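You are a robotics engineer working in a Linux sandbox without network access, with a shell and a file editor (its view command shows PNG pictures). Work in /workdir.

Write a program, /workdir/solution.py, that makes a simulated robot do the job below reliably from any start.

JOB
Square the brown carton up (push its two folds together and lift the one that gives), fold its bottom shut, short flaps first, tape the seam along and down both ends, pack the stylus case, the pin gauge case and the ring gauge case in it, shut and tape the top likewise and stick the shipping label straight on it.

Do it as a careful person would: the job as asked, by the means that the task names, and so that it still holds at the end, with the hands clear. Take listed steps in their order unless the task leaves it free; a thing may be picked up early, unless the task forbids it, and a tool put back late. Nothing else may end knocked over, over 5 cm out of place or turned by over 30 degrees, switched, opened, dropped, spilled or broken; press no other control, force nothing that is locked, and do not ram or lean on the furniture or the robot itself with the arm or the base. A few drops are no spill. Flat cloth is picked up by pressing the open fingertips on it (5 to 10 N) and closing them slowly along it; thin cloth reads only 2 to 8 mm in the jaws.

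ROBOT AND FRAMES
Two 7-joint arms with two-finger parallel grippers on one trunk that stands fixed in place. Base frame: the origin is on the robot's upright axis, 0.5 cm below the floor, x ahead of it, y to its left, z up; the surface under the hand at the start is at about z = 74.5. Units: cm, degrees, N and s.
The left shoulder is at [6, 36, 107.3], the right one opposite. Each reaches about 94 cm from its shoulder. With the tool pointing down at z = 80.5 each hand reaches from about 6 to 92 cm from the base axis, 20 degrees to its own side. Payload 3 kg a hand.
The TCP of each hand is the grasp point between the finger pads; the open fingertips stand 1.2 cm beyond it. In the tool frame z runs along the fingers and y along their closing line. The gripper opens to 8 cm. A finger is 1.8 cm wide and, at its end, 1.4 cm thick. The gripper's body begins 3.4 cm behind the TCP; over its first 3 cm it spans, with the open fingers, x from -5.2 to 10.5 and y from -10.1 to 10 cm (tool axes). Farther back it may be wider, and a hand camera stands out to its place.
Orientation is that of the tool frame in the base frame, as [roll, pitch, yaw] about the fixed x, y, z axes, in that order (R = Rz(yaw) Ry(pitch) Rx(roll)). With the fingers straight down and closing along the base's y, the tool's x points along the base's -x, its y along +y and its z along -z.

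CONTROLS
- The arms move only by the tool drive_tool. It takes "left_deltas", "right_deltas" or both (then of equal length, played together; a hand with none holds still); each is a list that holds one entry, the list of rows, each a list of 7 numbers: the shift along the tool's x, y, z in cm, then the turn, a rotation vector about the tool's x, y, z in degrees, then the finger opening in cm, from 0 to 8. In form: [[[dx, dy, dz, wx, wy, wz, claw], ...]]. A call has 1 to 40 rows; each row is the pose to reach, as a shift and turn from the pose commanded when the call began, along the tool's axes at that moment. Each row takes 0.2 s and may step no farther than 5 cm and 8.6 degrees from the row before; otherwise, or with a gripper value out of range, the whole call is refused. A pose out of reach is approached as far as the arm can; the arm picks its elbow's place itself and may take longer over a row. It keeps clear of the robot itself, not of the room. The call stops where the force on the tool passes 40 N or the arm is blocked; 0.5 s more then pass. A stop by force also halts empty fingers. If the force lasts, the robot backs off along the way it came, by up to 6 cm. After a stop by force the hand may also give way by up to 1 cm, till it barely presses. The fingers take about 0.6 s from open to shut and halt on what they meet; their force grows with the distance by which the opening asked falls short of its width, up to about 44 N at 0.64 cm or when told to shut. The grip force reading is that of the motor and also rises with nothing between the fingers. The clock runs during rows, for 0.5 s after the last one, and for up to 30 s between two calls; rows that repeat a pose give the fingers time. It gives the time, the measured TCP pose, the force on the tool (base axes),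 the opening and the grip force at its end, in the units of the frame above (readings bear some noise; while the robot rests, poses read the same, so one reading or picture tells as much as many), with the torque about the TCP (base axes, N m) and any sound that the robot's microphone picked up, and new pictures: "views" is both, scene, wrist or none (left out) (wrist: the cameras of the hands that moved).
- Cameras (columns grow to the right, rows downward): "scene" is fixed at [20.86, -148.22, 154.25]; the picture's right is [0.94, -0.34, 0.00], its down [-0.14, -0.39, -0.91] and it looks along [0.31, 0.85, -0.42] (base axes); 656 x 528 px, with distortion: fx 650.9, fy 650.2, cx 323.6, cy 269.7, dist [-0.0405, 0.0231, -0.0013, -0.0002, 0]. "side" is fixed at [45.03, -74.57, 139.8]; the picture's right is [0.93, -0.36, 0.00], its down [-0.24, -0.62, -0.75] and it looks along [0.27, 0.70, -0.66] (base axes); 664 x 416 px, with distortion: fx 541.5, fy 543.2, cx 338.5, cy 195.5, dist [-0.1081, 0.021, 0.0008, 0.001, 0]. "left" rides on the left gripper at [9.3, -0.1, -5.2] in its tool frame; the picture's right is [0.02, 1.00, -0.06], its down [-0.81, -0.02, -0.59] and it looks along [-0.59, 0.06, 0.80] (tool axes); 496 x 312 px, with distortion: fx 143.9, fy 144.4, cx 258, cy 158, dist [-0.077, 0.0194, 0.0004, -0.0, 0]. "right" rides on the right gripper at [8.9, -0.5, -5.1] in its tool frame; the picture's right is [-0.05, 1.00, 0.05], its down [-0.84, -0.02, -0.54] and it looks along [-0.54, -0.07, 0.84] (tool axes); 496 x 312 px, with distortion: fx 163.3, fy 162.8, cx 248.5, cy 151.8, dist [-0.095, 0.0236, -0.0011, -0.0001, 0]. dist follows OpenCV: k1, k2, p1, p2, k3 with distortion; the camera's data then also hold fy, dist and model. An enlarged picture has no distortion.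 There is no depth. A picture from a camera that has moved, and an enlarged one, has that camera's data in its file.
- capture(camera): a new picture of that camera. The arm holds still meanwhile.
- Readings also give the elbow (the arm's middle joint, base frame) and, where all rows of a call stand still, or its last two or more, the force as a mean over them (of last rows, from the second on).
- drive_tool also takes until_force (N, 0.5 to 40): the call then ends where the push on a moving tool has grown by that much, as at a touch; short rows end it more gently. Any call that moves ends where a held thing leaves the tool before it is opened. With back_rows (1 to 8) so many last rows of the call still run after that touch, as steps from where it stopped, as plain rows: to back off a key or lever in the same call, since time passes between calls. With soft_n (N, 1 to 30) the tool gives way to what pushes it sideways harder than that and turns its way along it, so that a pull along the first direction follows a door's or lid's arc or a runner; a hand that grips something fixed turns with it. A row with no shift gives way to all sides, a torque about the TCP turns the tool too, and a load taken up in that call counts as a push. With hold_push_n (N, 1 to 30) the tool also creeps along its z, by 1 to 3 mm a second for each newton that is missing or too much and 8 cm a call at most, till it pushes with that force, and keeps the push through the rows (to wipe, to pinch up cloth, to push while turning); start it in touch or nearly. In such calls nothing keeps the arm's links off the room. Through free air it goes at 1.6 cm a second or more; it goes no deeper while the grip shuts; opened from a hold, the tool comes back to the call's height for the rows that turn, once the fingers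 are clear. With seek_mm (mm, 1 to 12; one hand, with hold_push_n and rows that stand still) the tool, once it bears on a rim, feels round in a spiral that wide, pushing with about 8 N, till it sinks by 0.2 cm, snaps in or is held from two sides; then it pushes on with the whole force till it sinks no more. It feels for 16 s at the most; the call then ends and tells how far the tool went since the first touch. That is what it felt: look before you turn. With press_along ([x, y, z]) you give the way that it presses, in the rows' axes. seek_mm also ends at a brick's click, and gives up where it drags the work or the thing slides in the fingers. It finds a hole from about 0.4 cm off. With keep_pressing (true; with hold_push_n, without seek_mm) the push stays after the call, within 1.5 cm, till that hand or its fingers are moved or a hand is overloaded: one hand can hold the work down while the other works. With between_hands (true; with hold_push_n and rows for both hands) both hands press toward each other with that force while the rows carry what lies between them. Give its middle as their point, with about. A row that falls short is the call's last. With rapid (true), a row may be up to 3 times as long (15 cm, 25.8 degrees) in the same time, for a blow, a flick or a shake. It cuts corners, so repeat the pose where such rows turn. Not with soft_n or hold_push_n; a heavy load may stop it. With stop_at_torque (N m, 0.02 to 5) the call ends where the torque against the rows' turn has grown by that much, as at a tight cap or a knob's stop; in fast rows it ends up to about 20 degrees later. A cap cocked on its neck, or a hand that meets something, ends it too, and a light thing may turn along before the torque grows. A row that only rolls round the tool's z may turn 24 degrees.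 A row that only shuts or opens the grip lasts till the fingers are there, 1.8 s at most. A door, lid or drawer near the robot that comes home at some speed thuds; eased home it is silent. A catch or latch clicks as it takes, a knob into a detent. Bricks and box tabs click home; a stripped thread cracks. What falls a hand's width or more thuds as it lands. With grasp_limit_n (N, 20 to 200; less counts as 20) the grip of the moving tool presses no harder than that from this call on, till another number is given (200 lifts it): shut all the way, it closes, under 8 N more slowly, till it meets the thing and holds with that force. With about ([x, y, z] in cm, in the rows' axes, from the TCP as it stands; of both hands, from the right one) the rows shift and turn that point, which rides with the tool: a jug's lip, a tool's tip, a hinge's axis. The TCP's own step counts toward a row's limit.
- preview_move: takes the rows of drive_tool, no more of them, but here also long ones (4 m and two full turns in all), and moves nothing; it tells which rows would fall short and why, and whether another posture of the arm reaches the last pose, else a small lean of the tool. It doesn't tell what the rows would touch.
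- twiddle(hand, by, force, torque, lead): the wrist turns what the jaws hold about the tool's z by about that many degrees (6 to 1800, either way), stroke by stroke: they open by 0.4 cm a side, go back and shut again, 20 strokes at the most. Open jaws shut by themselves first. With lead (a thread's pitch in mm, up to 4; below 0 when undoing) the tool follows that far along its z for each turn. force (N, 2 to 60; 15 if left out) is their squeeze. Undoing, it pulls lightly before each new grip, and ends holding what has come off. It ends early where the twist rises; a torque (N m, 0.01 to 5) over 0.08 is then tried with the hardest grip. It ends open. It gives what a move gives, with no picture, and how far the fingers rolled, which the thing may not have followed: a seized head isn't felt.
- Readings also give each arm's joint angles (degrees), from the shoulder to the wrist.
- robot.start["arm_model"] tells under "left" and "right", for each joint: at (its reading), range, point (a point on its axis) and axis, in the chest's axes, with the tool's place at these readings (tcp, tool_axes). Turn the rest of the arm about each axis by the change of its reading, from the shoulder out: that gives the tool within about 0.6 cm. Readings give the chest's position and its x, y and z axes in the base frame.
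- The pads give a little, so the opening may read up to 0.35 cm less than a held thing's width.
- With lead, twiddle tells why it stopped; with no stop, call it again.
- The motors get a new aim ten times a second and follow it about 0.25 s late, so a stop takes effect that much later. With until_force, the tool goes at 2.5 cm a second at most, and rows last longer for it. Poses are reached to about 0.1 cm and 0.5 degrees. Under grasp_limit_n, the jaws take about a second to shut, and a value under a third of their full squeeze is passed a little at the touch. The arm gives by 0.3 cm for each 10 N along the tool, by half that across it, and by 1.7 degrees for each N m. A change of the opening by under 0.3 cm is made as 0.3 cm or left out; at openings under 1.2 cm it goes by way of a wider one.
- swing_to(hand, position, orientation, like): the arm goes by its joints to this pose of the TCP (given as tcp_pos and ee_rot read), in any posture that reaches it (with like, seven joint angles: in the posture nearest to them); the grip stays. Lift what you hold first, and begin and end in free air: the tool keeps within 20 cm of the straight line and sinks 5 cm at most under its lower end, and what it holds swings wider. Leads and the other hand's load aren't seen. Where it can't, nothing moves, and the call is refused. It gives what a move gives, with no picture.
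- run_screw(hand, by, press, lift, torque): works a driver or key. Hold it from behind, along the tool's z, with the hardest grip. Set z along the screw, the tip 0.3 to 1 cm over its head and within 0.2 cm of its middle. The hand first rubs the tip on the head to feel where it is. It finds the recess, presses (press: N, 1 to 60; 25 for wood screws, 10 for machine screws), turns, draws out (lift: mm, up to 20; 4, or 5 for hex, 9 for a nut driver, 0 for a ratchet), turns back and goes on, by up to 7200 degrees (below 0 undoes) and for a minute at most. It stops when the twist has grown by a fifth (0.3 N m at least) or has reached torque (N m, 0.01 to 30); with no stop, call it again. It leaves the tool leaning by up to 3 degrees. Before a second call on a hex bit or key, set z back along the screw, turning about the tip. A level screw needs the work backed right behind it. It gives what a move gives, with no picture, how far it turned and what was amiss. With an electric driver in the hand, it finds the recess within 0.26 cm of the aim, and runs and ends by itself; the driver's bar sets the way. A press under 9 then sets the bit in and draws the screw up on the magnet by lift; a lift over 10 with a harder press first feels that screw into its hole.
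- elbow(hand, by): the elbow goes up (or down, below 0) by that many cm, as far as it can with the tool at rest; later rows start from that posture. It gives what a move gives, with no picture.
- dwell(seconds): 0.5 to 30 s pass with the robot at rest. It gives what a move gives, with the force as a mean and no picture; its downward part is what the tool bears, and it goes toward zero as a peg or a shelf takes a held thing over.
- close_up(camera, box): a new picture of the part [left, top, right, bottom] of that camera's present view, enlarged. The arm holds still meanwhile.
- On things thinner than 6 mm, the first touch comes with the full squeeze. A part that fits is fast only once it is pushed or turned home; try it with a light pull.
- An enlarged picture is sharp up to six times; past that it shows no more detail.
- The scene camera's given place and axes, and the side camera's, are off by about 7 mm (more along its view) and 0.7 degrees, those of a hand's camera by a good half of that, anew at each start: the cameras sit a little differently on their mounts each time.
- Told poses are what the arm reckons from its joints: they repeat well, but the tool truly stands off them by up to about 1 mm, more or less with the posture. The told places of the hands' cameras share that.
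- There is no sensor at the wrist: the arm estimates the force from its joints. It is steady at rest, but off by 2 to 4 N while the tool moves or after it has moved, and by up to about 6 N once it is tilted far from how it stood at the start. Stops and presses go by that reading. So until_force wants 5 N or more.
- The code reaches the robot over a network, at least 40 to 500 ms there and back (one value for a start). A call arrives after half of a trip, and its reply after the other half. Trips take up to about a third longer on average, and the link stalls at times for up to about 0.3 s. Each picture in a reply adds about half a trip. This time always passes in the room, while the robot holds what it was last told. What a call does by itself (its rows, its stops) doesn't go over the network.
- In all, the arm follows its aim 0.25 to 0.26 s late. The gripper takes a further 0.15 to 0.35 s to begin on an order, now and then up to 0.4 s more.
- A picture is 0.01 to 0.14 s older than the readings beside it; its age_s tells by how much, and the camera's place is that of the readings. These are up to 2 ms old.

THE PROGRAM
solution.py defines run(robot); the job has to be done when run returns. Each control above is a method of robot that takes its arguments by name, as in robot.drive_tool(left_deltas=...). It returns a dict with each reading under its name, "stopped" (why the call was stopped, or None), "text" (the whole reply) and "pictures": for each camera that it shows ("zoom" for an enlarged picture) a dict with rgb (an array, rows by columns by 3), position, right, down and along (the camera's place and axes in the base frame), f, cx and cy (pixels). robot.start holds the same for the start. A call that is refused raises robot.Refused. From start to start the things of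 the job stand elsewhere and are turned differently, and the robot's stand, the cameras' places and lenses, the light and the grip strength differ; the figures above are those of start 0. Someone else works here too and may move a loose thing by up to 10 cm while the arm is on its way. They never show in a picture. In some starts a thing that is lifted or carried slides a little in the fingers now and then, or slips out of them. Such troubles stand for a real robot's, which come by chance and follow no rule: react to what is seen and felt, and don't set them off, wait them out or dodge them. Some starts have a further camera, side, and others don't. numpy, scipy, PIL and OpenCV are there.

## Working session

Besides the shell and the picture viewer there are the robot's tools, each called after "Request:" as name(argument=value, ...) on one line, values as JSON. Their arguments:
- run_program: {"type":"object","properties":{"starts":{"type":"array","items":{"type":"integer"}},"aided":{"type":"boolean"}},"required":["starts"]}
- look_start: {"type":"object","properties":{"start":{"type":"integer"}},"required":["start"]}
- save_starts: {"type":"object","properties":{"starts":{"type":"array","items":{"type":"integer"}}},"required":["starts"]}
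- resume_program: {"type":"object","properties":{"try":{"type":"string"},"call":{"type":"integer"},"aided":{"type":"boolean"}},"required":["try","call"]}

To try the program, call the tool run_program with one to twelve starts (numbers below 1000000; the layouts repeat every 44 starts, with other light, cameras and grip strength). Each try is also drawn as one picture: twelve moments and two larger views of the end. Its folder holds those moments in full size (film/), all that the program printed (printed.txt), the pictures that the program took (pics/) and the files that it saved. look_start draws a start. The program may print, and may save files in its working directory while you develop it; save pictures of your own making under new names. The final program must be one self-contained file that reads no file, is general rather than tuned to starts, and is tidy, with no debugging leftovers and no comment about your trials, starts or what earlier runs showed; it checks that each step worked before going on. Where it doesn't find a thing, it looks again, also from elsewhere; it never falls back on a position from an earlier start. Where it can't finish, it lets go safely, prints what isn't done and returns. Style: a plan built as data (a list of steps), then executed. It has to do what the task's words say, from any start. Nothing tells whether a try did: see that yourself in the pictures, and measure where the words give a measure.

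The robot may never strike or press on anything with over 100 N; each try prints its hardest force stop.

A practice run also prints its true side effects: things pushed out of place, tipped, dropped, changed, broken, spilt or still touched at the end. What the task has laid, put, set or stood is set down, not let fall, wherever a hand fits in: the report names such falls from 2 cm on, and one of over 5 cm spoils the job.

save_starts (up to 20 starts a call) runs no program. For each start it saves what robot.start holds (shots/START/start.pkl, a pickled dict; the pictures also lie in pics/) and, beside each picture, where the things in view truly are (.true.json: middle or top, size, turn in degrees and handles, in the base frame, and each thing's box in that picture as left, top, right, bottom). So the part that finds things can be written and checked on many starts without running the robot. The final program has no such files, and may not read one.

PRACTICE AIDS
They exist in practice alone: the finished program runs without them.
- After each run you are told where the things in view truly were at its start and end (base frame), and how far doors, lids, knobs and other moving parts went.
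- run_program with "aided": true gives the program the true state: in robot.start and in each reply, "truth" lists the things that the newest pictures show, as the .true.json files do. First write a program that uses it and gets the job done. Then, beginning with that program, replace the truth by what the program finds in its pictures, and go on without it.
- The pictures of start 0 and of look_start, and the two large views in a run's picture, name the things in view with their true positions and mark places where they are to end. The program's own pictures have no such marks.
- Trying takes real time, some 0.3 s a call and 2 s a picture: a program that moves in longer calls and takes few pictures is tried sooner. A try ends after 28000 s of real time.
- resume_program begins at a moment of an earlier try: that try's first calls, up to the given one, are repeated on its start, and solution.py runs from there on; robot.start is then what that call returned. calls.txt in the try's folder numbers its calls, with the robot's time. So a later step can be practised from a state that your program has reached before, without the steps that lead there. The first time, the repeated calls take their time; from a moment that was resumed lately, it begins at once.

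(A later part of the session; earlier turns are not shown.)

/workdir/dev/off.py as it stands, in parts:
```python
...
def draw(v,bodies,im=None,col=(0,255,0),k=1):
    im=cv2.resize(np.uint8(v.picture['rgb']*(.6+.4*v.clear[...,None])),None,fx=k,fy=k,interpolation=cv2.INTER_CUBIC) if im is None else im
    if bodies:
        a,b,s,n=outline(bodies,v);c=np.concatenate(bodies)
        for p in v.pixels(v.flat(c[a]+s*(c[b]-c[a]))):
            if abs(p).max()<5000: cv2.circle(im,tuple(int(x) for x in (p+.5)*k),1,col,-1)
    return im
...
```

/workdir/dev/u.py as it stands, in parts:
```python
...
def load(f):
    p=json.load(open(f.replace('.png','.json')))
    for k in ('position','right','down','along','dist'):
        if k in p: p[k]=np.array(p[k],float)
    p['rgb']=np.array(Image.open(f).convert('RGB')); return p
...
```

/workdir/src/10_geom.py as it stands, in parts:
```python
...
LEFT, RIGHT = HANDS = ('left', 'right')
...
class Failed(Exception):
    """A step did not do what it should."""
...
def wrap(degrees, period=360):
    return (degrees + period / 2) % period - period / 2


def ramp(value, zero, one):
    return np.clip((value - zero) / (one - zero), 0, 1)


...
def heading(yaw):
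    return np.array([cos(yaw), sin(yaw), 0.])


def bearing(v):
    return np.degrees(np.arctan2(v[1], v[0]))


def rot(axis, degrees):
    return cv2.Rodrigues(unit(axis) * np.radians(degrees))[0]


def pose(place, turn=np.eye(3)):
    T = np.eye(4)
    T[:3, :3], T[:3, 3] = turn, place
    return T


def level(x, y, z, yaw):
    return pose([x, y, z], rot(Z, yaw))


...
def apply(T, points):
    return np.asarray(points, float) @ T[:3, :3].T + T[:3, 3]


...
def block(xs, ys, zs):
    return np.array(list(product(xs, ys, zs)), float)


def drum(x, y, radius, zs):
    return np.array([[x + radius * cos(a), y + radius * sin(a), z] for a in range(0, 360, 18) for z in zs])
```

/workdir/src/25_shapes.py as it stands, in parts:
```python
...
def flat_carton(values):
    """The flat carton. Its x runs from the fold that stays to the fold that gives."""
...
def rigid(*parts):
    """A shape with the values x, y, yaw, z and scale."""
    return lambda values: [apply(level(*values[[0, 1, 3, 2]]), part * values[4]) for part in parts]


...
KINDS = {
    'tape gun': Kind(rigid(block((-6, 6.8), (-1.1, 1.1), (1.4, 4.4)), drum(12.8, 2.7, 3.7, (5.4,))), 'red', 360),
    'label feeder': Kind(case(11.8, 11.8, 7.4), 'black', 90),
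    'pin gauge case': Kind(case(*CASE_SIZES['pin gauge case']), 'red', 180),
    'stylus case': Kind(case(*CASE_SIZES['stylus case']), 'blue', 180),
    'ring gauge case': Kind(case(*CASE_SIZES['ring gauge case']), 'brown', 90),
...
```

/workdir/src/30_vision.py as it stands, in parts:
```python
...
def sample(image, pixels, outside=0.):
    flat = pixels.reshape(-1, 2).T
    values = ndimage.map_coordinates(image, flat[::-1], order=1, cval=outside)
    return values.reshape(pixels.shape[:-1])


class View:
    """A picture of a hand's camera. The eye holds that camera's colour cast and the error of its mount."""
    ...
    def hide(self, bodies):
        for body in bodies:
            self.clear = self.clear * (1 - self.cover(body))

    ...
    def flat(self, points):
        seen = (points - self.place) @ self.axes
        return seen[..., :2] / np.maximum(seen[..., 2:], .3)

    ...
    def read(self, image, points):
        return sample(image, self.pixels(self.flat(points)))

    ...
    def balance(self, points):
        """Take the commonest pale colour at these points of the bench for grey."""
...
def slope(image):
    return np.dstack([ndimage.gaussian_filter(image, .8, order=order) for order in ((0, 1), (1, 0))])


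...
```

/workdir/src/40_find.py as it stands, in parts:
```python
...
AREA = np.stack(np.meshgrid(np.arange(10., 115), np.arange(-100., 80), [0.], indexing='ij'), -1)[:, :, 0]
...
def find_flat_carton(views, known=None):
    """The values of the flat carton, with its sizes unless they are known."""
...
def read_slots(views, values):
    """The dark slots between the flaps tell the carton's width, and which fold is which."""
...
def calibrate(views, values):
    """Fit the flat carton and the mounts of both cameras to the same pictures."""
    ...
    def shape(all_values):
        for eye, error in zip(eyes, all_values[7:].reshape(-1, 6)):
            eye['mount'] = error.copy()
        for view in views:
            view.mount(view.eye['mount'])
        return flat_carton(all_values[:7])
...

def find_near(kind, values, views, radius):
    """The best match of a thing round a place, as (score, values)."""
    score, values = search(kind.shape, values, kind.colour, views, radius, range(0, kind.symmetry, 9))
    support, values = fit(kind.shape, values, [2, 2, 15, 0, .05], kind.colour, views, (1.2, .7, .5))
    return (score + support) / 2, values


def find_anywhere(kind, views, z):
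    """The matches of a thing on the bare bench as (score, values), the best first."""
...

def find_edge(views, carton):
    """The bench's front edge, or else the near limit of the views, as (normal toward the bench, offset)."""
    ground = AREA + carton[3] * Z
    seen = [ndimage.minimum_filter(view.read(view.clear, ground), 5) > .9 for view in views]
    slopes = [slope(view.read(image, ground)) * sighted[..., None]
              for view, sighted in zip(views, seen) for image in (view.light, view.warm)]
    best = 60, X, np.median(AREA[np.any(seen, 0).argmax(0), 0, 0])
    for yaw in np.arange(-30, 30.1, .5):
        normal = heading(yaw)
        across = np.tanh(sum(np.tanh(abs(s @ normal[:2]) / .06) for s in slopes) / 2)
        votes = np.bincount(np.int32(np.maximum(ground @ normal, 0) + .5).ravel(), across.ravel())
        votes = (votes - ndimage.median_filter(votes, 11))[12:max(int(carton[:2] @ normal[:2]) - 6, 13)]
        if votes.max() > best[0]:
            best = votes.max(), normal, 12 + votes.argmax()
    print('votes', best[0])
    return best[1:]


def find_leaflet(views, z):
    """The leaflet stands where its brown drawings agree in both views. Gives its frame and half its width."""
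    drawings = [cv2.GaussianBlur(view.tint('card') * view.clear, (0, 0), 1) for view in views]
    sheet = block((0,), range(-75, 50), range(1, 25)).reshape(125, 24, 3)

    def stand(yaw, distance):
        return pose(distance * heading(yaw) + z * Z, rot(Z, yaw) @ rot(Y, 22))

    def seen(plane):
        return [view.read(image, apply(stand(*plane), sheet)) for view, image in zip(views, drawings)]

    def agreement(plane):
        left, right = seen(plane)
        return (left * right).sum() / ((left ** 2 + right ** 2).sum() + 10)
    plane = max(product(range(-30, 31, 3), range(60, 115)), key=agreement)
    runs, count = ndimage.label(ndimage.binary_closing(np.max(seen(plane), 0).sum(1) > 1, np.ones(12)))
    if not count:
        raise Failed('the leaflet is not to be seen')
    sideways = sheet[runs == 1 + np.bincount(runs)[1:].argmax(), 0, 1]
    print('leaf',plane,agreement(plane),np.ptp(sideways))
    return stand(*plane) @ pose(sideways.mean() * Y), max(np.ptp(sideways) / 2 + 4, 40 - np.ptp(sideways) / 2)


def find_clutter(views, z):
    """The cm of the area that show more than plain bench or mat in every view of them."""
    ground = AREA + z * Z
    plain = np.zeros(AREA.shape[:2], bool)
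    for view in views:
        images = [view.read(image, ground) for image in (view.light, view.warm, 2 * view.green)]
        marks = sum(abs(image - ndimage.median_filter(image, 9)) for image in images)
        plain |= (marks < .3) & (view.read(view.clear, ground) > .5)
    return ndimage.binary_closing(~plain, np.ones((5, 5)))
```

Request:
run_program(starts=[3,7,15,21,26,37], aided=true)

```text
start 3: the program ran to its end; ended at 31 s after 18 calls; force stops 0; side effects: none; picture: runs/049_start3/film.png
truly, at the start (base frame, cm): brown carton middle [58.8, -8.5, 74.4], turned 116.0 degrees; stylus case middle [60.1, 24.7, 75.5], turned -117.0 degrees; brown carton inside top [62.6, -6.6, 81.7], turned 116.0 degrees; pin gauge case middle [52.3, 19.6, 75.7], turned 112.0 degrees; ring gauge case middle [83.9, 13.7, 75.8], turned -46.0 degrees; shipping label middle [82.6, 29.8, 81.8], turned -47.0 degrees; brown carton left top flap middle [52.7, -14.3, 75.1], turned to 0.0 degrees (shut 90.0, open 0.0); brown carton front top flap middle [51.3, -12.2, 74.4], turned to 0.0 degrees (shut 90.0, open 0.0); brown carton left wall middle [59.9, -10.7, 75.1], turned to 2.0 degrees (shut 90.0, open 0.0); brown carton back top flap middle [45.0, 0.6, 75.3], turned to 0.0 degrees (shut 90.0, open 0.0); brown carton back wall middle [52.6, 4.3, 75.3], turned to 178.0 degrees (shut 90.0, open 0.0); brown carton left bottom flap middle [67.2, -7.2, 75.1], turned to 0.0 degrees (shut 90.0, open 0.0); brown carton right top flap middle [44.2, 3.0, 74.7], turned to -0.0 degrees (shut 90.0, open 0.0); brown carton front bottom flap middle [66.4, -4.7, 74.4], turned to 0.0 degrees (shut 90.0, open 0.0); brown carton right wall middle [51.4, 6.6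, 74.7], turned to 2.0 degrees (shut 90.0, open 0.0); brown carton back bottom flap middle [60.1, 8.0, 75.3], turned to 0.0 degrees (shut 90.0, open 0.0)
truly, at the end (base frame, cm): brown carton middle [58.9, -8.4, 74.4], turned 116.0 degrees; stylus case middle [60.1, 24.7, 75.5], turned -117.0 degrees; brown carton inside top [62.6, -6.6, 81.7], turned 116.0 degrees; pin gauge case middle [52.3, 19.6, 75.7], turned 112.0 degrees; ring gauge case middle [83.9, 13.7, 75.8], turned -46.0 degrees; shipping label middle [82.6, 29.8, 81.8], turned -47.0 degrees; brown carton back wall middle [52.6, 4.3, 75.3], turned to 178.0 degrees (shut 90.0, open 0.0); brown carton back bottom flap middle [60.1, 8.1, 75.3], turned to 0.0 degrees (shut 90.0, open 0.0); brown carton back top flap middle [45.0, 0.6, 75.3], turned to 0.0 degrees (shut 90.0, open 0.0); brown carton right top flap middle [44.2, 3.0, 74.7], turned to -0.0 degrees (shut 90.0, open 0.0); brown carton left wall middle [60.0, -10.7, 75.1], turned to 2.0 degrees (shut 90.0, open 0.0); brown carton front bottom flap middle [66.4, -4.7, 74.4], turned to 0.0 degrees (shut 90.0, open 0.0); brown carton front top flap middle [51.3, -12.2, 74.4], turned to 0.0 degrees (shut 90.0, open 0.0); brown carton left bottom flap middle [67.2, -7.1, 75.1], turned to 0.0 degrees (shut 90.0, open 0.0); brown carton left top flap middle [52.8, -14.2, 75.1], turned to 0.0 degrees (shut 90.0, open 0.0); red tape gun middle [75.9, -32.4, 77.2], turned 52.0 degrees
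truly, parts that move: brown carton left top flap turns from 90 (shut) to 0 (open) degrees: 0 at the start, 0 to 0 on the way, 0 at the end; brown carton front top flap turns from 90 (shut) to 0 (open) degrees: 0 at the start, 0 to 0 on the way, 0 at the end; brown carton left wall turns from 90 (shut) to 0 (open) degrees: 2 at the start, 2 to 2 on the way, 2 at the end; brown carton back top flap turns from 90 (shut) to 0 (open) degrees: 0 at the start, 0 to 0 on the way, 0 at the end; brown carton back wall turns from 90 (shut) to 0 (open) degrees: 178 at the start, 178 to 178 on the way, 178 at the end; brown carton left bottom flap turns from 90 (shut) to 0 (open) degrees: 0 at the start, 0 to 0 on the way, 0 at the end; brown carton right top flap turns from 90 (shut) to 0 (open) degrees: -0 at the start, -0 to -0 on the way, -0 at the end; brown carton front bottom flap turns from 90 (shut) to 0 (open) degrees: 0 at the start, 0 to 0 on the way, 0 at the end

start 7: the program ran to its end; ended at 30 s after 18 calls; force stops 0; side effects: none; picture: runs/049_start7/film.png
truly, at the start (base frame, cm): brown carton middle [70.2, -19.6, 74.0], turned -48.0 degrees; stylus case middle [63.0, -5.4, 75.1], turned -153.0 degrees; brown carton inside top [67.2, -22.2, 81.8], turned -48.0 degrees; pin gauge case middle [75.6, 0.6, 75.3], turned -36.0 degrees; ring gauge case middle [54.8, 11.6, 75.4], turned -3.0 degrees; shipping label middle [79.0, 15.7, 81.3], turned -68.0 degrees; brown carton left bottom flap middle [62.9, -23.6, 74.6], turned to 0.0 degrees (shut 90.0, open 0.0); brown carton front bottom flap middle [63.8, -25.2, 74.0], turned to 0.0 degrees (shut 90.0, open 0.0); brown carton back bottom flap middle [73.9, -36.6, 74.9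], turned to 0.0 degrees (shut 90.0, open 0.0); brown carton right bottom flap middle [75.4, -37.7, 74.2], turned to -0.0 degrees (shut 90.0, open 0.0); label feeder middle [81.5, 16.7, 77.5], turned -68.0 degrees; brown carton left wall middle [69.0, -18.2, 74.6], turned to 2.0 degrees (shut 90.0, open 0.0); brown carton back wall middle [80.3, -31.0, 74.9], turned to 178.0 degrees (shut 90.0, open 0.0); brown carton left top flap middle [75.0, -12.9, 74.6], turned to 0.0 degrees (shut 90.0, open 0.0); yellow lead plug middle [68.5, 37.5, 74.5], turned 163.0 degrees; brown carton front top flap middle [76.5, -13.9, 74.0], turned to 0.0 degrees (shut 90.0, open 0.0)
truly, at the end (base frame, cm): brown carton middle [70.2, -19.6, 74.0], turned -49.0 degrees; stylus case middle [63.0, -5.4, 75.1], turned -153.0 degrees; brown carton inside top [67.2, -22.2, 81.8], turned -49.0 degrees; pin gauge case middle [75.6, 0.6, 75.3], turned -36.0 degrees; ring gauge case middle [54.8, 11.6, 75.4], turned -3.0 degrees; shipping label middle [79.0, 15.7, 81.3], turned -68.0 degrees; brown carton left wall middle [69.0, -18.2, 74.6], turned to 2.0 degrees (shut 90.0, open 0.0); brown carton left bottom flap middle [63.0, -23.6, 74.6], turned to 0.0 degrees (shut 90.0, open 0.0); brown carton left top flap middle [75.1, -12.9, 74.6], turned to 0.0 degrees (shut 90.0, open 0.0); brown carton front bottom flap middle [63.9, -25.2, 74.0], turned to 0.0 degrees (shut 90.0, open 0.0); brown carton front top flap middle [76.6, -13.9, 74.0], turned to 0.0 degrees (shut 90.0, open 0.0); brown carton back wall middle [80.3, -31.0, 74.9], turned to 178.0 degrees (shut 90.0, open 0.0); brown carton back bottom flap middle [74.0, -36.6, 74.9], turned to 0.0 degrees (shut 90.0, open 0.0); brown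 carton back top flap middle [86.7, -25.4, 74.9], turned to 0.0 degrees (shut 90.0, open 0.0); brown carton right bottom flap middle [75.4, -37.7, 74.2], turned to -0.0 degrees (shut 90.0, open 0.0); label feeder middle [81.5, 16.7, 77.5], turned -68.0 degrees
truly, parts that move: brown carton left bottom flap turns from 90 (shut) to 0 (open) degrees: 0 at the start, 0 to 0 on the way, 0 at the end; brown carton front bottom flap turns from 90 (shut) to 0 (open) degrees: 0 at the start, 0 to 0 on the way, 0 at the end; brown carton back bottom flap turns from 90 (shut) to 0 (open) degrees: 0 at the start, 0 to 0 on the way, 0 at the end; brown carton right bottom flap turns from 90 (shut) to 0 (open) degrees: -0 at the start, -0 to -0 on the way, -0 at the end; brown carton left wall turns from 90 (shut) to 0 (open) degrees: 2 at the start, 2 to 2 on the way, 2 at the end; brown carton back wall turns from 90 (shut) to 0 (open) degrees: 178 at the start, 178 to 178 on the way, 178 at the end; brown carton left top flap turns from 90 (shut) to 0 (open) degrees: 0 at the start, 0 to 0 on the way, 0 at the end; brown carton front top flap turns from 90 (shut) to 0 (open) degrees: 0 at the start, 0 to 0 on the way, 0 at the end

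start 15: the program ran to its end; ended at 28 s after 18 calls; force stops 0; side effects: none; picture: runs/049_start15/film.png
truly, at the start (base frame, cm): brown carton middle [64.9, -17.4, 74.0], turned -133.0 degrees; stylus case middle [50.5, -2.0, 75.1], turned -35.0 degrees; brown carton inside top [62.0, -14.7, 80.6], turned -133.0 degrees; pin gauge case middle [67.5, 15.6, 75.3], turned 57.0 degrees; ring gauge case middle [66.6, 6.3, 75.4], turned -123.0 degrees; shipping label middle [86.3, 14.2, 81.4], turned -117.0 degrees; brown carton back bottom flap middle [50.5, -21.2, 74.9], turned to 0.0 degrees (shut 90.0, open 0.0); brown carton back wall middle [56.1, -26.6, 74.9], turned to 178.0 degrees (shut 90.0, open 0.0); brown carton right bottom flap middle [48.7, -23.7, 74.3], turned to -0.0 degrees (shut 90.0, open 0.0); brown carton right wall middle [54.1, -28.8, 74.3], turned to 2.0 degrees (shut 90.0, open 0.0); brown carton front bottom flap middle [59.2, -12.0, 74.0], turned to 0.0 degrees (shut 90.0, open 0.0); brown carton back top flap middle [61.8, -32.0, 74.9], turned to 0.0 degrees (shut 90.0, open 0.0); label feeder middle [88.7, 13.1, 77.6], turned -117.0 degrees; brown carton left bottom flap middle [61.5, -10.1, 74.7], turned to 0.0 degrees (shut 90.0, open 0.0); brown carton right top flap middle [59.5, -33.9, 74.3], turned to -0.0 degrees (shut 90.0, open 0.0); brown carton left wall middle [66.9, -15.2, 74.7], turned to 2.0 degrees (shut 90.0, open 0.0)
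truly, at the end (base frame, cm): stylus case middle [50.5, -2.0, 75.1], turned -35.0 degrees; brown carton inside top [62.0, -14.7, 80.6], turned -133.0 degrees; pin gauge case middle [67.5, 15.6, 75.3], turned 57.0 degrees; ring gauge case middle [66.6, 6.3, 75.4], turned -123.0 degrees; shipping label middle [86.3, 14.2, 81.4], turned -117.0 degrees; brown carton front bottom flap middle [59.2, -12.0, 74.0], turned to 0.0 degrees (shut 90.0, open 0.0); brown carton left bottom flap middle [61.6, -10.1, 74.7], turned to 0.0 degrees (shut 90.0, open 0.0); brown carton back bottom flap middle [50.5, -21.2, 74.9], turned to 0.0 degrees (shut 90.0, open 0.0); brown carton left wall middle [67.0, -15.2, 74.7], turned to 2.0 degrees (shut 90.0, open 0.0); brown carton back wall middle [56.2, -26.6, 74.9], turned to 178.0 degrees (shut 90.0, open 0.0); brown carton right bottom flap middle [48.7, -23.7, 74.3], turned to -0.0 degrees (shut 90.0, open 0.0); brown carton right wall middle [54.1, -28.8, 74.3], turned to 2.0 degrees (shut 90.0, open 0.0); brown carton left top flap middle [72.4, -20.3, 74.7], turned to 0.0 degrees (shut 90.0, open 0.0); brown carton front top flap middle [70.6, -22.8, 74.0], turned to 0.0 degrees (shut 90.0, open 0.0); brown carton back top flap middle [61.8, -32.0, 74.9], turned to 0.0 degrees (shut 90.0, open 0.0); brown carton right top flap middle [59.5, -33.9, 74.3], turned to -0.0 degrees (shut 90.0, open 0.0)
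truly, parts that move: brown carton back bottom flap turns from 90 (shut) to 0 (open) degrees: 0 at the start, 0 to 0 on the way, 0 at the end; brown carton back wall turns from 90 (shut) to 0 (open) degrees: 178 at the start, 178 to 178 on the way, 178 at the end; brown carton right bottom flap turns from 90 (shut) to 0 (open) degrees: -0 at the start, -0 to -0 on the way, -0 at the end; brown carton right wall turns from 90 (shut) to 0 (open) degrees: 2 at the start, 2 to 2 on the way, 2 at the end; brown carton front bottom flap turns from 90 (shut) to 0 (open) degrees: 0 at the start, 0 to 0 on the way, 0 at the end; brown carton back top flap turns from 90 (shut) to 0 (open) degrees: 0 at the start, 0 to 0 on the way, 0 at the end; brown carton left bottom flap turns from 90 (shut) to 0 (open) degrees: 0 at the start, 0 to 0 on the way, 0 at the end; brown carton right top flap turns from 90 (shut) to 0 (open) degrees: -0 at the start, -0 to -0 on the way, -0 at the end

start 21: the program ran to its end; ended at 18 s after 13 calls; force stops 0; side effects: parcel back is still touched; parcel back bottom is still touched; parcel back top is still touched; picture: runs/049_start21/film.png
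truly, at the start (base frame, cm): stylus case middle [70.7, -18.8, 75.3], turned 128.0 degrees; brown carton inside top [57.8, -27.3, 81.5], turned -167.0 degrees; pin gauge case middle [67.2, 9.2, 75.5], turned -116.0 degrees; ring gauge case middle [74.0, -12.9, 75.5], turned -46.0 degrees; shipping label middle [76.2, 5.0, 81.5], turned -102.0 degrees; brown carton back wall middle [44.9, -34.7, 75.1], turned to 178.0 degrees (shut 90.0, open 0.0); brown carton right wall middle [42.2, -35.4, 74.5], turned to 2.0 degrees (shut 90.0, open 0.0); brown carton back top flap middle [46.8, -43.1, 75.1], turned to 0.0 degrees (shut 90.0, open 0.0); brown carton back bottom flap middle [42.9, -26.4, 75.1], turned to 0.0 degrees (shut 90.0, open 0.0); brown carton right top flap middle [44.1, -43.3, 74.5], turned to -0.0 degrees (shut 90.0, open 0.0); brown carton right bottom flap middle [40.4, -27.4, 74.5], turned to -0.0 degrees (shut 90.0, open 0.0); label feeder middle [78.7, 4.5, 77.8], turned -102.0 degrees; brown carton front top flap middle [60.8, -39.8, 74.2], turned to 0.0 degrees (shut 90.0, open 0.0); brown carton left wall middle [61.4, -30.8, 74.8], turned to 2.0 degrees (shut 90.0, open 0.0); brown carton front bottom flap middle [56.8, -23.1, 74.2], turned to 0.0 degrees (shut 90.0, open 0.0); brown carton left top flap middle [63.3, -38.8, 74.8], turned to 0.0 degrees (shut 90.0, open 0.0)
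truly, at the end (base frame, cm): stylus case middle [70.7, -18.8, 75.3], turned 128.0 degrees; brown carton inside top [57.8, -27.3, 81.5], turned -167.0 degrees; pin gauge case middle [67.2, 9.2, 75.5], turned -116.0 degrees; ring gauge case middle [74.0, -12.9, 75.5], turned -46.0 degrees; shipping label middle [76.2, 5.0, 81.5], turned -102.0 degrees; brown carton back wall middle [44.9, -34.8, 75.1], turned to 178.0 degrees (shut 90.0, open 0.0); brown carton right wall middle [42.2, -35.4, 74.5], turned to 2.0 degrees (shut 90.0, open 0.0); brown carton back top flap middle [46.8, -43.1, 75.1], turned to 0.0 degrees (shut 90.0, open 0.0); brown carton back bottom flap middle [42.9, -26.4, 75.1], turned to 0.0 degrees (shut 90.0, open 0.0); brown carton left wall middle [61.4, -30.8, 74.8], turned to 2.0 degrees (shut 90.0, open 0.0); brown carton front top flap middle [60.8, -39.8, 74.2], turned to 0.0 degrees (shut 90.0, open 0.0); brown carton right top flap middle [44.1, -43.3, 74.5], turned to -0.0 degrees (shut 90.0, open 0.0); brown carton front bottom flap middle [56.8, -23.1, 74.2], turned to 0.0 degrees (shut 90.0, open 0.0); brown carton right bottom flap middle [40.4, -27.4, 74.5], turned to -0.0 degrees (shut 90.0, open 0.0); brown carton left top flap middle [63.3, -38.8, 74.8], turned to 0.0 degrees (shut 90.0, open 0.0); brown carton left bottom flap middle [59.5, -22.9, 74.8], turned to 0.0 degrees (shut 90.0, open 0.0)
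truly, parts that move: brown carton back wall turns from 90 (shut) to 0 (open) degrees: 178 at the start, 178 to 178 on the way, 178 at the end; brown carton right wall turns from 90 (shut) to 0 (open) degrees: 2 at the start, 2 to 2 on the way, 2 at the end; brown carton back top flap turns from 90 (shut) to 0 (open) degrees: 0 at the start, 0 to 0 on the way, 0 at the end; brown carton back bottom flap turns from 90 (shut) to 0 (open) degrees: 0 at the start, 0 to 0 on the way, 0 at the end; brown carton right top flap turns from 90 (shut) to 0 (open) degrees: -0 at the start, -0 to -0 on the way, -0 at the end; brown carton right bottom flap turns from 90 (shut) to 0 (open) degrees: -0 at the start, -0 to -0 on the way, -0 at the end; brown carton front top flap turns from 90 (shut) to 0 (open) degrees: 0 at the start, 0 to 0 on the way, 0 at the end; brown carton left wall turns from 90 (shut) to 0 (open) degrees: 2 at the start, 2 to 2 on the way, 2 at the end

start 26: the program ran to its end; ended at 28 s after 18 calls; force stops 0; side effects: none; picture: runs/049_start26/film.png
truly, at the start (base frame, cm): brown carton middle [49.2, -24.6, 73.4], turned -29.0 degrees; stylus case middle [58.0, -3.1, 74.6], turned 149.0 degrees; brown carton inside top [47.3, -28.0, 81.0], turned -29.0 degrees; pin gauge case middle [74.2, -7.5, 74.8], turned -27.0 degrees; ring gauge case middle [65.8, 9.9, 74.9], turned -70.0 degrees; shipping label middle [77.6, 3.6, 80.8], turned -94.0 degrees; brown carton left bottom flap middle [44.0, -30.7, 74.1], turned to 0.0 degrees (shut 90.0, open 0.0); label feeder middle [80.2, 3.5, 77.0], turned -94.0 degrees; brown carton front bottom flap middle [45.1, -31.8, 73.4], turned to 0.0 degrees (shut 90.0, open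 0.0); brown carton back bottom flap middle [58.0, -39.0, 74.3], turned to 0.0 degrees (shut 90.0, open 0.0); brown carton left wall middle [47.9, -23.9, 74.1], turned to 2.0 degrees (shut 90.0, open 0.0); brown carton right bottom flap middle [59.5, -39.4, 73.7], turned to -0.0 degrees (shut 90.0, open 0.0); brown carton back wall middle [62.0, -31.8, 74.3], turned to 178.0 degrees (shut 90.0, open 0.0); brown carton left top flap middle [51.7, -17.0, 74.1], turned to 0.0 degrees (shut 90.0, open 0.0); brown carton front top flap middle [53.2, -17.4, 73.4], turned to 0.0 degrees (shut 90.0, open 0.0); brown carton back top flap middle [66.1, -24.6, 74.3], turned to 0.0 degrees (shut 90.0, open 0.0)
truly, at the end (base frame, cm): brown carton middle [49.2, -24.6, 73.4], turned -29.0 degrees; stylus case middle [58.0, -3.1, 74.6], turned 149.0 degrees; brown carton inside top [47.3, -28.0, 81.0], turned -29.0 degrees; pin gauge case middle [74.2, -7.5, 74.8], turned -27.0 degrees; ring gauge case middle [65.8, 9.9, 74.9], turned -70.0 degrees; shipping label middle [77.6, 3.6, 80.8], turned -94.0 degrees; brown carton left top flap middle [51.7, -17.0, 74.1], turned to 0.0 degrees (shut 90.0, open 0.0); brown carton front top flap middle [53.2, -17.4, 73.4], turned to 0.0 degrees (shut 90.0, open 0.0); brown carton left wall middle [47.9, -23.9, 74.1], turned to 2.0 degrees (shut 90.0, open 0.0); brown carton left bottom flap middle [44.0, -30.7, 74.1], turned to 0.0 degrees (shut 90.0, open 0.0); brown carton back top flap middle [66.1, -24.6, 74.3], turned to 0.0 degrees (shut 90.0, open 0.0); brown carton front bottom flap middle [45.2, -31.8, 73.4], turned to 0.0 degrees (shut 90.0, open 0.0); brown carton back wall middle [62.1, -31.8, 74.3], turned to 178.0 degrees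 (shut 90.0, open 0.0); brown carton right top flap middle [67.2, -25.7, 73.7], turned to -0.0 degrees (shut 90.0, open 0.0); brown carton back bottom flap middle [58.0, -39.0, 74.3], turned to 0.0 degrees (shut 90.0, open 0.0); brown carton right bottom flap middle [59.5, -39.4, 73.7], turned to -0.0 degrees (shut 90.0, open 0.0)
truly, parts that move: brown carton left bottom flap turns from 90 (shut) to 0 (open) degrees: 0 at the start, 0 to 0 on the way, 0 at the end; brown carton front bottom flap turns from 90 (shut) to 0 (open) degrees: 0 at the start, 0 to 0 on the way, 0 at the end; brown carton back bottom flap turns from 90 (shut) to 0 (open) degrees: 0 at the start, 0 to 0 on the way, 0 at the end; brown carton left wall turns from 90 (shut) to 0 (open) degrees: 2 at the start, 2 to 2 on the way, 2 at the end; brown carton right bottom flap turns from 90 (shut) to 0 (open) degrees: -0 at the start, -0 to -0 on the way, -0 at the end; brown carton back wall turns from 90 (shut) to 0 (open) degrees: 178 at the start, 178 to 178 on the way, 178 at the end; brown carton left top flap turns from 90 (shut) to 0 (open) degrees: 0 at the start, 0 to 0 on the way, 0 at the end; brown carton front top flap turns from 90 (shut) to 0 (open) degrees: 0 at the start, 0 to 0 on the way, 0 at the end

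start 37: the program ran to its end; ended at 34 s after 18 calls; force stops 0; side effects: none; picture: runs/049_start37/film.png
truly, at the start (base frame, cm): brown carton middle [61.3, -5.4, 73.8], turned -109.0 degrees; stylus case middle [69.6, 13.3, 74.8], turned 2.0 degrees; brown carton inside top [57.0, -4.0, 81.4], turned -109.0 degrees; pin gauge case middle [57.9, 15.8, 75.0], turned 77.0 degrees; ring gauge case middle [67.7, 29.5, 75.1], turned 171.0 degrees; shipping label middle [81.4, 29.3, 81.1], turned -49.0 degrees; brown carton back wall middle [56.4, -19.5, 74.7], turned to 178.0 degrees (shut 90.0, open 0.0); brown carton right wall middle [55.6, -21.8, 74.0], turned to 2.0 degrees (shut 90.0, open 0.0); brown carton back bottom flap middle [48.0, -16.5, 74.7], turned to 0.0 degrees (shut 90.0, open 0.0); brown carton back top flap middle [64.8, -22.4, 74.7], turned to 0.0 degrees (shut 90.0, open 0.0); brown carton right bottom flap middle [47.5, -19.0, 74.0], turned to -0.0 degrees (shut 90.0, open 0.0); brown carton right top flap middle [63.6, -24.6, 74.0], turned to -0.0 degrees (shut 90.0, open 0.0); brown carton left wall middle [62.1, -3.1, 74.4], turned to 2.0 degrees (shut 90.0, open 0.0); brown carton front bottom flap middle [52.9, -2.5, 73.8], turned to 0.0 degrees (shut 90.0, open 0.0); brown carton front top flap middle [69.7, -8.4, 73.8], turned to 0.0 degrees (shut 90.0, open 0.0); brown carton left bottom flap middle [54.0, -0.3, 74.4], turned to 0.0 degrees (shut 90.0, open 0.0)
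truly, at the end (base frame, cm): brown carton middle [61.3, -5.5, 73.8], turned -109.0 degrees; stylus case middle [69.6, 13.3, 74.8], turned 2.0 degrees; brown carton inside top [57.0, -4.0, 81.4], turned -109.0 degrees; pin gauge case middle [57.9, 15.8, 75.0], turned 77.0 degrees; ring gauge case middle [67.7, 29.5, 75.1], turned 171.0 degrees; shipping label middle [81.4, 29.3, 81.1], turned -49.0 degrees; brown carton left wall middle [62.1, -3.1, 74.4], turned to 2.0 degrees (shut 90.0, open 0.0); brown carton left bottom flap middle [54.0, -0.3, 74.4], turned to 0.0 degrees (shut 90.0, open 0.0); brown carton front bottom flap middle [52.9, -2.5, 73.8], turned to 0.0 degrees (shut 90.0, open 0.0); brown carton back wall middle [56.4, -19.5, 74.7], turned to 178.0 degrees (shut 90.0, open 0.0); brown carton back bottom flap middle [48.0, -16.5, 74.7], turned to 0.0 degrees (shut 90.0, open 0.0); brown carton left top flap middle [70.1, -5.9, 74.4], turned to 0.0 degrees (shut 90.0, open 0.0); brown carton front top flap middle [69.7, -8.4, 73.8], turned to 0.0 degrees (shut 90.0, open 0.0); brown carton right wall middle [55.6, -21.8, 74.0], turned to 2.0 degrees (shut 90.0, open 0.0); brown carton right bottom flap middle [47.5, -19.0, 74.0], turned to -0.0 degrees (shut 90.0, open 0.0); brown carton back top flap middle [64.8, -22.4, 74.7], turned to 0.0 degrees (shut 90.0, open 0.0)
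truly, parts that move: brown carton back wall turns from 90 (shut) to 0 (open) degrees: 178 at the start, 178 to 178 on the way, 178 at the end; brown carton right wall turns from 90 (shut) to 0 (open) degrees: 2 at the start, 2 to 2 on the way, 2 at the end; brown carton back bottom flap turns from 90 (shut) to 0 (open) degrees: 0 at the start, 0 to 0 on the way, 0 at the end; brown carton back top flap turns from 90 (shut) to 0 (open) degrees: 0 at the start, 0 to 0 on the way, 0 at the end; brown carton right bottom flap turns from 90 (shut) to 0 (open) degrees: -0 at the start, -0 to -0 on the way, -0 at the end; brown carton right top flap turns from 90 (shut) to 0 (open) degrees: -0 at the start, -0 to -0 on the way, -0 at the end; brown carton left wall turns from 90 (shut) to 0 (open) degrees: 2 at the start, 2 to 2 on the way, 2 at the end; brown carton front bottom flap turns from 90 (shut) to 0 (open) degrees: 0 at the start, 0 to 0 on the way, 0 at the end
```

```bash
cd /workdir; tail -n +5 runs/049_start21/log.txt | grep -v '^ ' | cut -c1-330; python3 - <<'E'
f='/workdir/src/40_find.py';s=open(f).read()
a=s.index('def find_edge');b=s.index('def find_clutter')
s=s[:a]+'''def find_edge(views, carton):
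    """The bench's front edge, or else the near limit of the views, as (normal toward the bench, offset)."""
    ground = AREA + carton[3] * Z
    seen = [ndimage.minimum_filter(view.read(view.clear, ground), 7) > .9 for view in views]
    slopes = [slope(view.read(image, ground)) * sighted[..., None]
              for view, sighted in zip(views, seen) for image in (view.light, view.warm, view.green)]
    best = 70, X, np.median(AREA[np.any(seen, 0).argmax(0), 0, 0])
    for yaw in np.arange(-30, 30.1, .5):
        normal = heading(yaw)
        lines = np.int32(np.maximum(ground @ normal, 0) + .5).ravel()
        votes = sum(abs(np.bincount(lines, np.tanh(s @ normal[:2] / .08).ravel())) for s in slopes)
        votes = (votes - ndimage.median_filter(votes, 15))[12:max(int(carton[:2] @ normal[:2]) - 6, 13)]
        if votes.max() > best[0]:
            best = votes.max(), normal, 12 + votes.argmax()
    print('   votes', round(best[0]), end='')
    return best[1:]


def find_leaflet(views, z):
    """The leaflet stands where its brown drawings agree in two views. Gives its frame and half its width."""
    sheet = block((0,), np.arange(-75, 50, .5), np.arange(1, 25, .5)).reshape(250, 48, 3)
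    drawings = []
    for view in views:
        image = cv2.GaussianBlur(view.warm - view.light / 2, (0, 0), 1.2)
        image = image - cv2.morphologyEx(image, cv2.MORPH_OPEN, np.ones((35, 35)))
        drawings.append(ramp(image, .15, .5) * ramp(view.warm - view.eye['cast'][0], .15, .3))

    def stand(yaw, distance):
        return pose(distance * heading(yaw) + z * Z, rot(Z, yaw) @ rot(Y, 22))

    def seen(plane, points):
        pixels = [view.pixels(view.flat(apply(stand(*plane), points))) for view in views]
        return [(sample(image, at), sample(view.clear, at)) for view, image, at in zip(views, drawings, pixels)]

    def agreement(plane):
        (left, left_clear), (right, right_clear) = seen(plane, sheet[::2, ::2])
        both = left_clear * right_clear
        return (2 * both * left * right).sum() / ((both * (left ** 2 + right ** 2)).sum() + 60)
    plane = max(product(range(-30, 31, 2), range(62, 112)), key=agreement)
    inked = np.max([image * clear for image, clear in seen(plane, sheet)], 0)
    shared = np.min([image * clear for image, clear in seen(plane, sheet)], 0).sum(1)
    runs, count = ndimage.label(ndimage.binary_closing(inked.sum(1) > 2.5, np.ones(16)))
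    if not count or agreement(plane) < .25:
        raise Failed('the leaflet is not to be seen')
    sideways = sheet[runs == 1 + np.bincount(runs, shared)[1:].argmax(), 0, 1]
    print(' leaf',plane,round(agreement(plane),2),np.ptp(sideways),end='')
    return stand(*plane) @ pose(sideways.mean() * Y), 21.5 + abs(np.ptp(sideways) - 36) / 2


'''+s[b:]
s=s.replace('''def find_near(kind, values, views, radius):
    """The best match of a thing round a place, as (score, values)."""
''','''def clearest(views, place):
    """Of each camera's views the one that shows most of a place's surroundings."""
    around = place + block(range(-8, 9, 2), range(-8, 9, 2), (0, 4))
    ranked = sorted(views, key=lambda view: view.read(view.clear, around).sum())
    return list({id(view.eye): view for view in ranked}.values())


def find_near(kind, values, views, radius):
    """The best match of a thing round a place, as (score, values)."""
    views = clearest(views, values[[0, 1, 3]])
''')
open(f,'w').write(s)
E
cat > /tmp/t3.py <<'E'
exec(open('/workdir/dev/off.py').read())
import copy
ims=[]
for i in (3,7,15,21,26,37):
    t0=time.time();D=pickle.load(open(f'/workdir/runs/049_start{i}/data.pkl','rb'));T=D['truth']
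    eyes={h:{'mount':np.zeros(6)} for h in HANDS}
    al=[View(p,t,o,eyes[h]) for n,h,p,t,o,_ in D['views']];vs=al[:4]
    for v in vs[2:]: v.balance(block(range(40, 85), range(-70, 20), (74.5,)))
    p=find_flat_carton(vs[2:]);z=T['brown carton']['foot_top_z'][0];p[3]=D.get('z',z+2.47)-2.47
    p=read_slots(vs,p);su,p=calibrate(al,p);p=read_slots(al,p);su,p=calibrate(al,p);t=T['brown carton']
    L,H=t['size'][:2];W=T['brown carton inside']['size'][1]+1.2;c=np.array(t['centre'])+W/2*heading(t['yaw'])
    print(i,'err',p-[*c[:2],t['yaw'],z,L+W,H+W+.4,W],round(su,2),eyes[LEFT]['mount'],eyes[RIGHT]['mount']);z=p[3]
    known=flat_carton(p);ws=[copy.copy(v) for v in vs]
    for v in ws: v.hide(known)
    for n,k in KINDS.items():
        M=find_anywhere(k,ws,z);sc,q=M[0];s2=[m[0] for m in M if np.linalg.norm((m[1]-q)[:2])>4][:1];t=T.get(n,T.get('red '+n))
        print('  ',n[:5],np.r_[sc,s2],t and np.r_[q[:2]+('gun' in n)*(rot(Z,q[2])@[8.8,1.6,0])[:2]-t['centre'][:2],wrap(q[2]-t['yaw'],k.symmetry)].round(1),end='')
        known+=k.shape(q)
        if n=='tape gun': known+=rigid(drum(12.8,2.7,5.5,(0,5.4)),np.r_[drum(23.4,-3.6,1.5,(0,5.5)),drum(15,0,3,(0,5.5))])(q)
        for v in ws: v.hide(known)
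    print();e=find_edge(vs[2:],p);F,hw=find_leaflet(ws[:2],z);print('   edge',bearing(e[0]).round(),e[1],round(time.time()-t0))
    ims+=[draw(vs[1],[apply(F,block((0,.1),(-hw,hw),(0,27)))]),draw(vs[3],[apply(level(*e[0][:2]*e[1],z,bearing(e[0])),block((0,.1),(-60,60),(0,.1)))])]
sheet([cv2.resize(i,None,fx=.7,fy=.7) for i in ims],4)
E
python3 /tmp/t3.py
```

```text
#9 t=11.6 r:[ 48.9 -39.1 94.3] e=0.05 F=[ 1 2 -0] g=8.0 lw=2 rw=2 
#11 t=13.9 r:[ 51 -33.5 79.3] e=0.03 F=[-1 -1 2] g=8.0 lw=2 rw=2 
#12 t=17.0 r:[ 51 -33.5 76.5] e=2.19 F=[-0 1 2] g=8.0 lw=2 rw=2 TOUCH
#13 t=17.9 r:[ 51 -33.5 76.5] e=0.29 F=[-2 1 10] g=8.0 lw=2 rw=2 
Traceback (most recent call last):
KeyError: 'brown carton'

3 err [-0.16  0.01  0.41 -0.06 -0.1  -0.37 -0.2 ] 0.87 [-0.35  0.09  0.62  0.1  -0.39 -0.33] [-0.16 -0.02  0.19 -0.32 -0.15 -0.04]
   tape  [0.59 0.16] [ 0.3 -0.4  0.9]   label [0.61 0.33] None   pin g [0.66 0.05] [ 0.4 -0.   0.5]   stylu [0.47 0.35] [ 0.3 -0.1  1. ]   ring  [0.55 0.36] [ 0.8 -0.1 -3.2]
   votes 263 leaf (14, 92) 0.76 32.5   edge 14.0 33 4
7 err [ 0.01  0.12  0.45 -0.02 -0.44 -0.64 -0.02] 0.91 [-0.83 -0.06  0.9  -0.02 -0.48  0.02] [-0.2  -0.3   0.03 -0.59 -0.06 -0.11]
   tape  [0.66 0.19] [ 0.4 -0.2 -1.8]   label [0.63 0.26] [0.8 0.1 0.1]   pin g [0.68 0.15] [ 0.6 -0.2 -1. ]   stylu [0.56 0.36] [ 0.4 -0.4 -1.3]   ring  [0.75 0.39] [ 0.2 -0.1  0.3]
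   votes 255 leaf (14, 88) 0.74 32.5   edge 12.0 31 4
15 err [-0.11  0.   -0.87 -0.12 -0.26 -0.56 -0.23] 0.87 [-0.21 -0.05  1.   -0.41 -0.03  0.07] [ 0.21  0.1  -0.35 -0.23  0.29 -0.04]
   tape  [0.52 0.19] None   label [0.51 0.38] None   pin g [0.56 0.07] [ 0.4 -0.3  3.9]   stylu [0.48 0.25] [ 0.3 -0.1 -0.5]   ring  [0.43 0.37] [ 0.5 -0.2 -4.3]
   votes 257 leaf (8, 94) 0.72 32.5   edge 10.0 33 4Traceback (most recent call last):
  File "/tmp/t3.py", line 9, in <module>
    p=find_flat_carton(vs[2:]);z=T['brown carton']['foot_top_z'][0];p[3]=D.get('z',z+2.47)-2.47
                                 ~^^^^^^^^^^^^^^^^
KeyError: 'brown carton'
```

View /tmp/m.png

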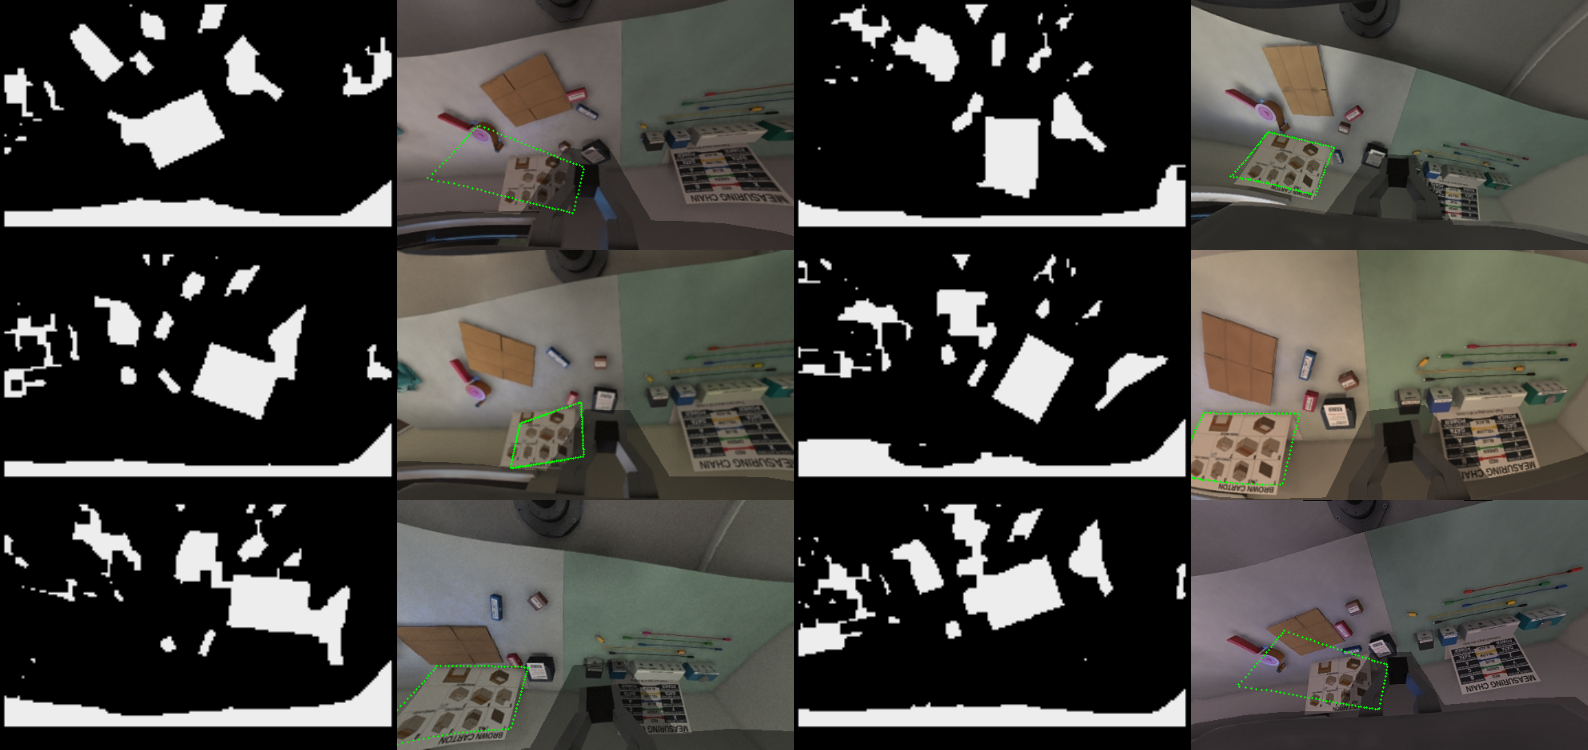

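```bash
cd /workdir && cat > /tmp/t4.py <<'E'
exec(open('/workdir/dev/off.py').read())
def tr(T):
    t=T['brown carton'];L,H=t['size'][:2];C=lambda n:np.array(T['brown carton'+n]['centre'])[:2]
    d=C(' back wall')-C('');W=np.linalg.norm(d);yaw=bearing(C(' right wall')-C(' left wall')) if 'brown carton right wall' in T else bearing(d)
    fl=np.linalg.norm(C(' front bottom flap')-C(' front top flap'))
    return np.array([*(C('')+d/2),yaw,t['foot_top_z'][0],L+W,2*fl-H,W]),L,H,T['brown carton inside']['size']
for i in (3,7,15,26,37):
    D=pickle.load(open(f'/workdir/runs/049_start{i}/data.pkl','rb'));T=D['truth'];p0,L,H,ins=tr(T)
    print(i,p0[4:],L,H,ins,'touch',round(D['z']-1.2-p0[3],2))
    for mode in ('log','lin'):
        eyes={h:{'mount':np.zeros(6)} for h in HANDS}
        al=[View(p,t,o,eyes[h]) for n,h,p,t,o,_ in D['views']]
        for v in al[2:4]: v.balance(block(range(40, 85), range(-70, 20), (74.5,)))
        if mode=='lin':
            for v in al:
                im=cv2.GaussianBlur(np.float32(v.picture['rgb']),(0,0),.6);f=im[...,0]-np.exp(v.eye['cast'][0])*im[...,2]
                v.warm=f/np.median(v.read(f,p0[[0,1,3]]+block(range(-5,6),range(-5,6),(1,))))*.7
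        su,p=calibrate(al,p0);print('  ',mode,p-p0,round(su,2),eyes[LEFT]['mount'],eyes[RIGHT]['mount'])
E
python3 /tmp/t4.py
```

```text
3 [33.38 24.22 14.18] 19.2 9.5 [18.1, 13.0] touch 1.21
   log [-0.12  0.03  0.01  0.   -0.09 -0.51  0.  ] 0.87 [-0.36  0.07  0.58  0.09 -0.4  -0.33] [-0.16 -0.02  0.14 -0.32 -0.16 -0.02]
   lin [-0.08  0.01  0.02  0.    0.05 -0.37  0.  ] 0.88 [-0.36  0.03  0.55  0.02 -0.28 -0.44] [-0.12 -0.03  0.09 -0.28 -0.13 -0.1 ]
7 [34.03 24.8  15.23] 18.8 9.2 [17.6, 14.1] touch 1.25
   log [-0.02  0.05 -0.09  0.   -0.38 -0.55  0.  ] 0.91 [-0.84 -0.06  0.89 -0.02 -0.49  0.03] [-0.21 -0.3   0.02 -0.6  -0.06 -0.12]
   lin [ 0.01  0.06  0.01  0.   -0.23 -0.38  0.  ] 0.91 [-0.69 -0.13  0.89 -0.09 -0.57 -0.09] [-0.18 -0.3  -0.12 -0.58  0.05 -0.16]
15 [31.36 22.31 12.66] 18.7 9.1 [17.5, 11.5] touch 1.15
   log [-0.09 -0.05 -0.33  0.   -0.27 -0.69  0.  ] 0.88 [-0.25 -0.05  0.91 -0.37  0.    0.04] [ 0.2   0.11 -0.43 -0.18  0.27 -0.09]
   lin [-0.06 -0.17 -0.28  0.   -0.05 -0.57  0.  ] 0.89 [-0.31 -0.09  0.76 -0.39  0.2   0.08] [ 0.18  0.01 -0.51 -0.24  0.4   0.01]
26 [32.47 23.95 14.77] 17.7 9.0 [16.5, 13.6] touch 1.3
   log [-0.06  0.03 -0.03  0.   -0.49 -0.42  0.  ] 0.92 [-0.23  0.13  0.32  0.04 -0.23  0.2 ] [-0.52  0.26  0.26 -0.5   0.14 -0.4 ]
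   lin [-0.04  0.03 -0.08  0.   -0.27 -0.22  0.  ] 0.92 [-0.16  0.1   0.17 -0.05 -0.13  0.14] [-0.45  0.27  0.2  -0.52  0.13 -0.4 ]
37 [34.53 25.41 14.83] 19.7 10.2 [18.5, 13.7] touch 1.24
   log [-0.03  0.01 -0.4   0.   -0.03 -0.35  0.  ] 0.92 [ 0.35 -0.41 -0.08  0.03 -0.38 -0.35] [-0.94 -0.33  1.01 -0.31  0.04  0.21]
   lin [-0.01  0.02 -0.23  0.   -0.01 -0.31  0.  ] 0.92 [ 0.43 -0.44 -0.06 -0.01 -0.4  -0.33] [-0.91 -0.32  0.98 -0.26  0.06  0.17]
```

```bash
cd /workdir && ls runs/02[0-4]*; cat runs/022_start2/log.txt | cut -c1-190 | sed -n '3,50p' | sed 's/  */ /g'
```

```text
runs/020_start1:
calls.txt
film
film.png
log.txt
pics
printed.txt
solution.py

runs/021_start1:
calls.txt
film
film.png
log.txt
pics
printed.txt
solution.py

runs/022_start1:
calls.txt
film
film.png
log.txt
pics
printed.txt
solution.py

runs/023_start2:
calls.txt
film
film.png
log.txt
pics
printed.txt
solution.py

runs/024_start2:
calls.txt
film
film.png
log.txt
pics
printed.txt
solution.pycat: runs/022_start2/log.txt: No such file or directory
```

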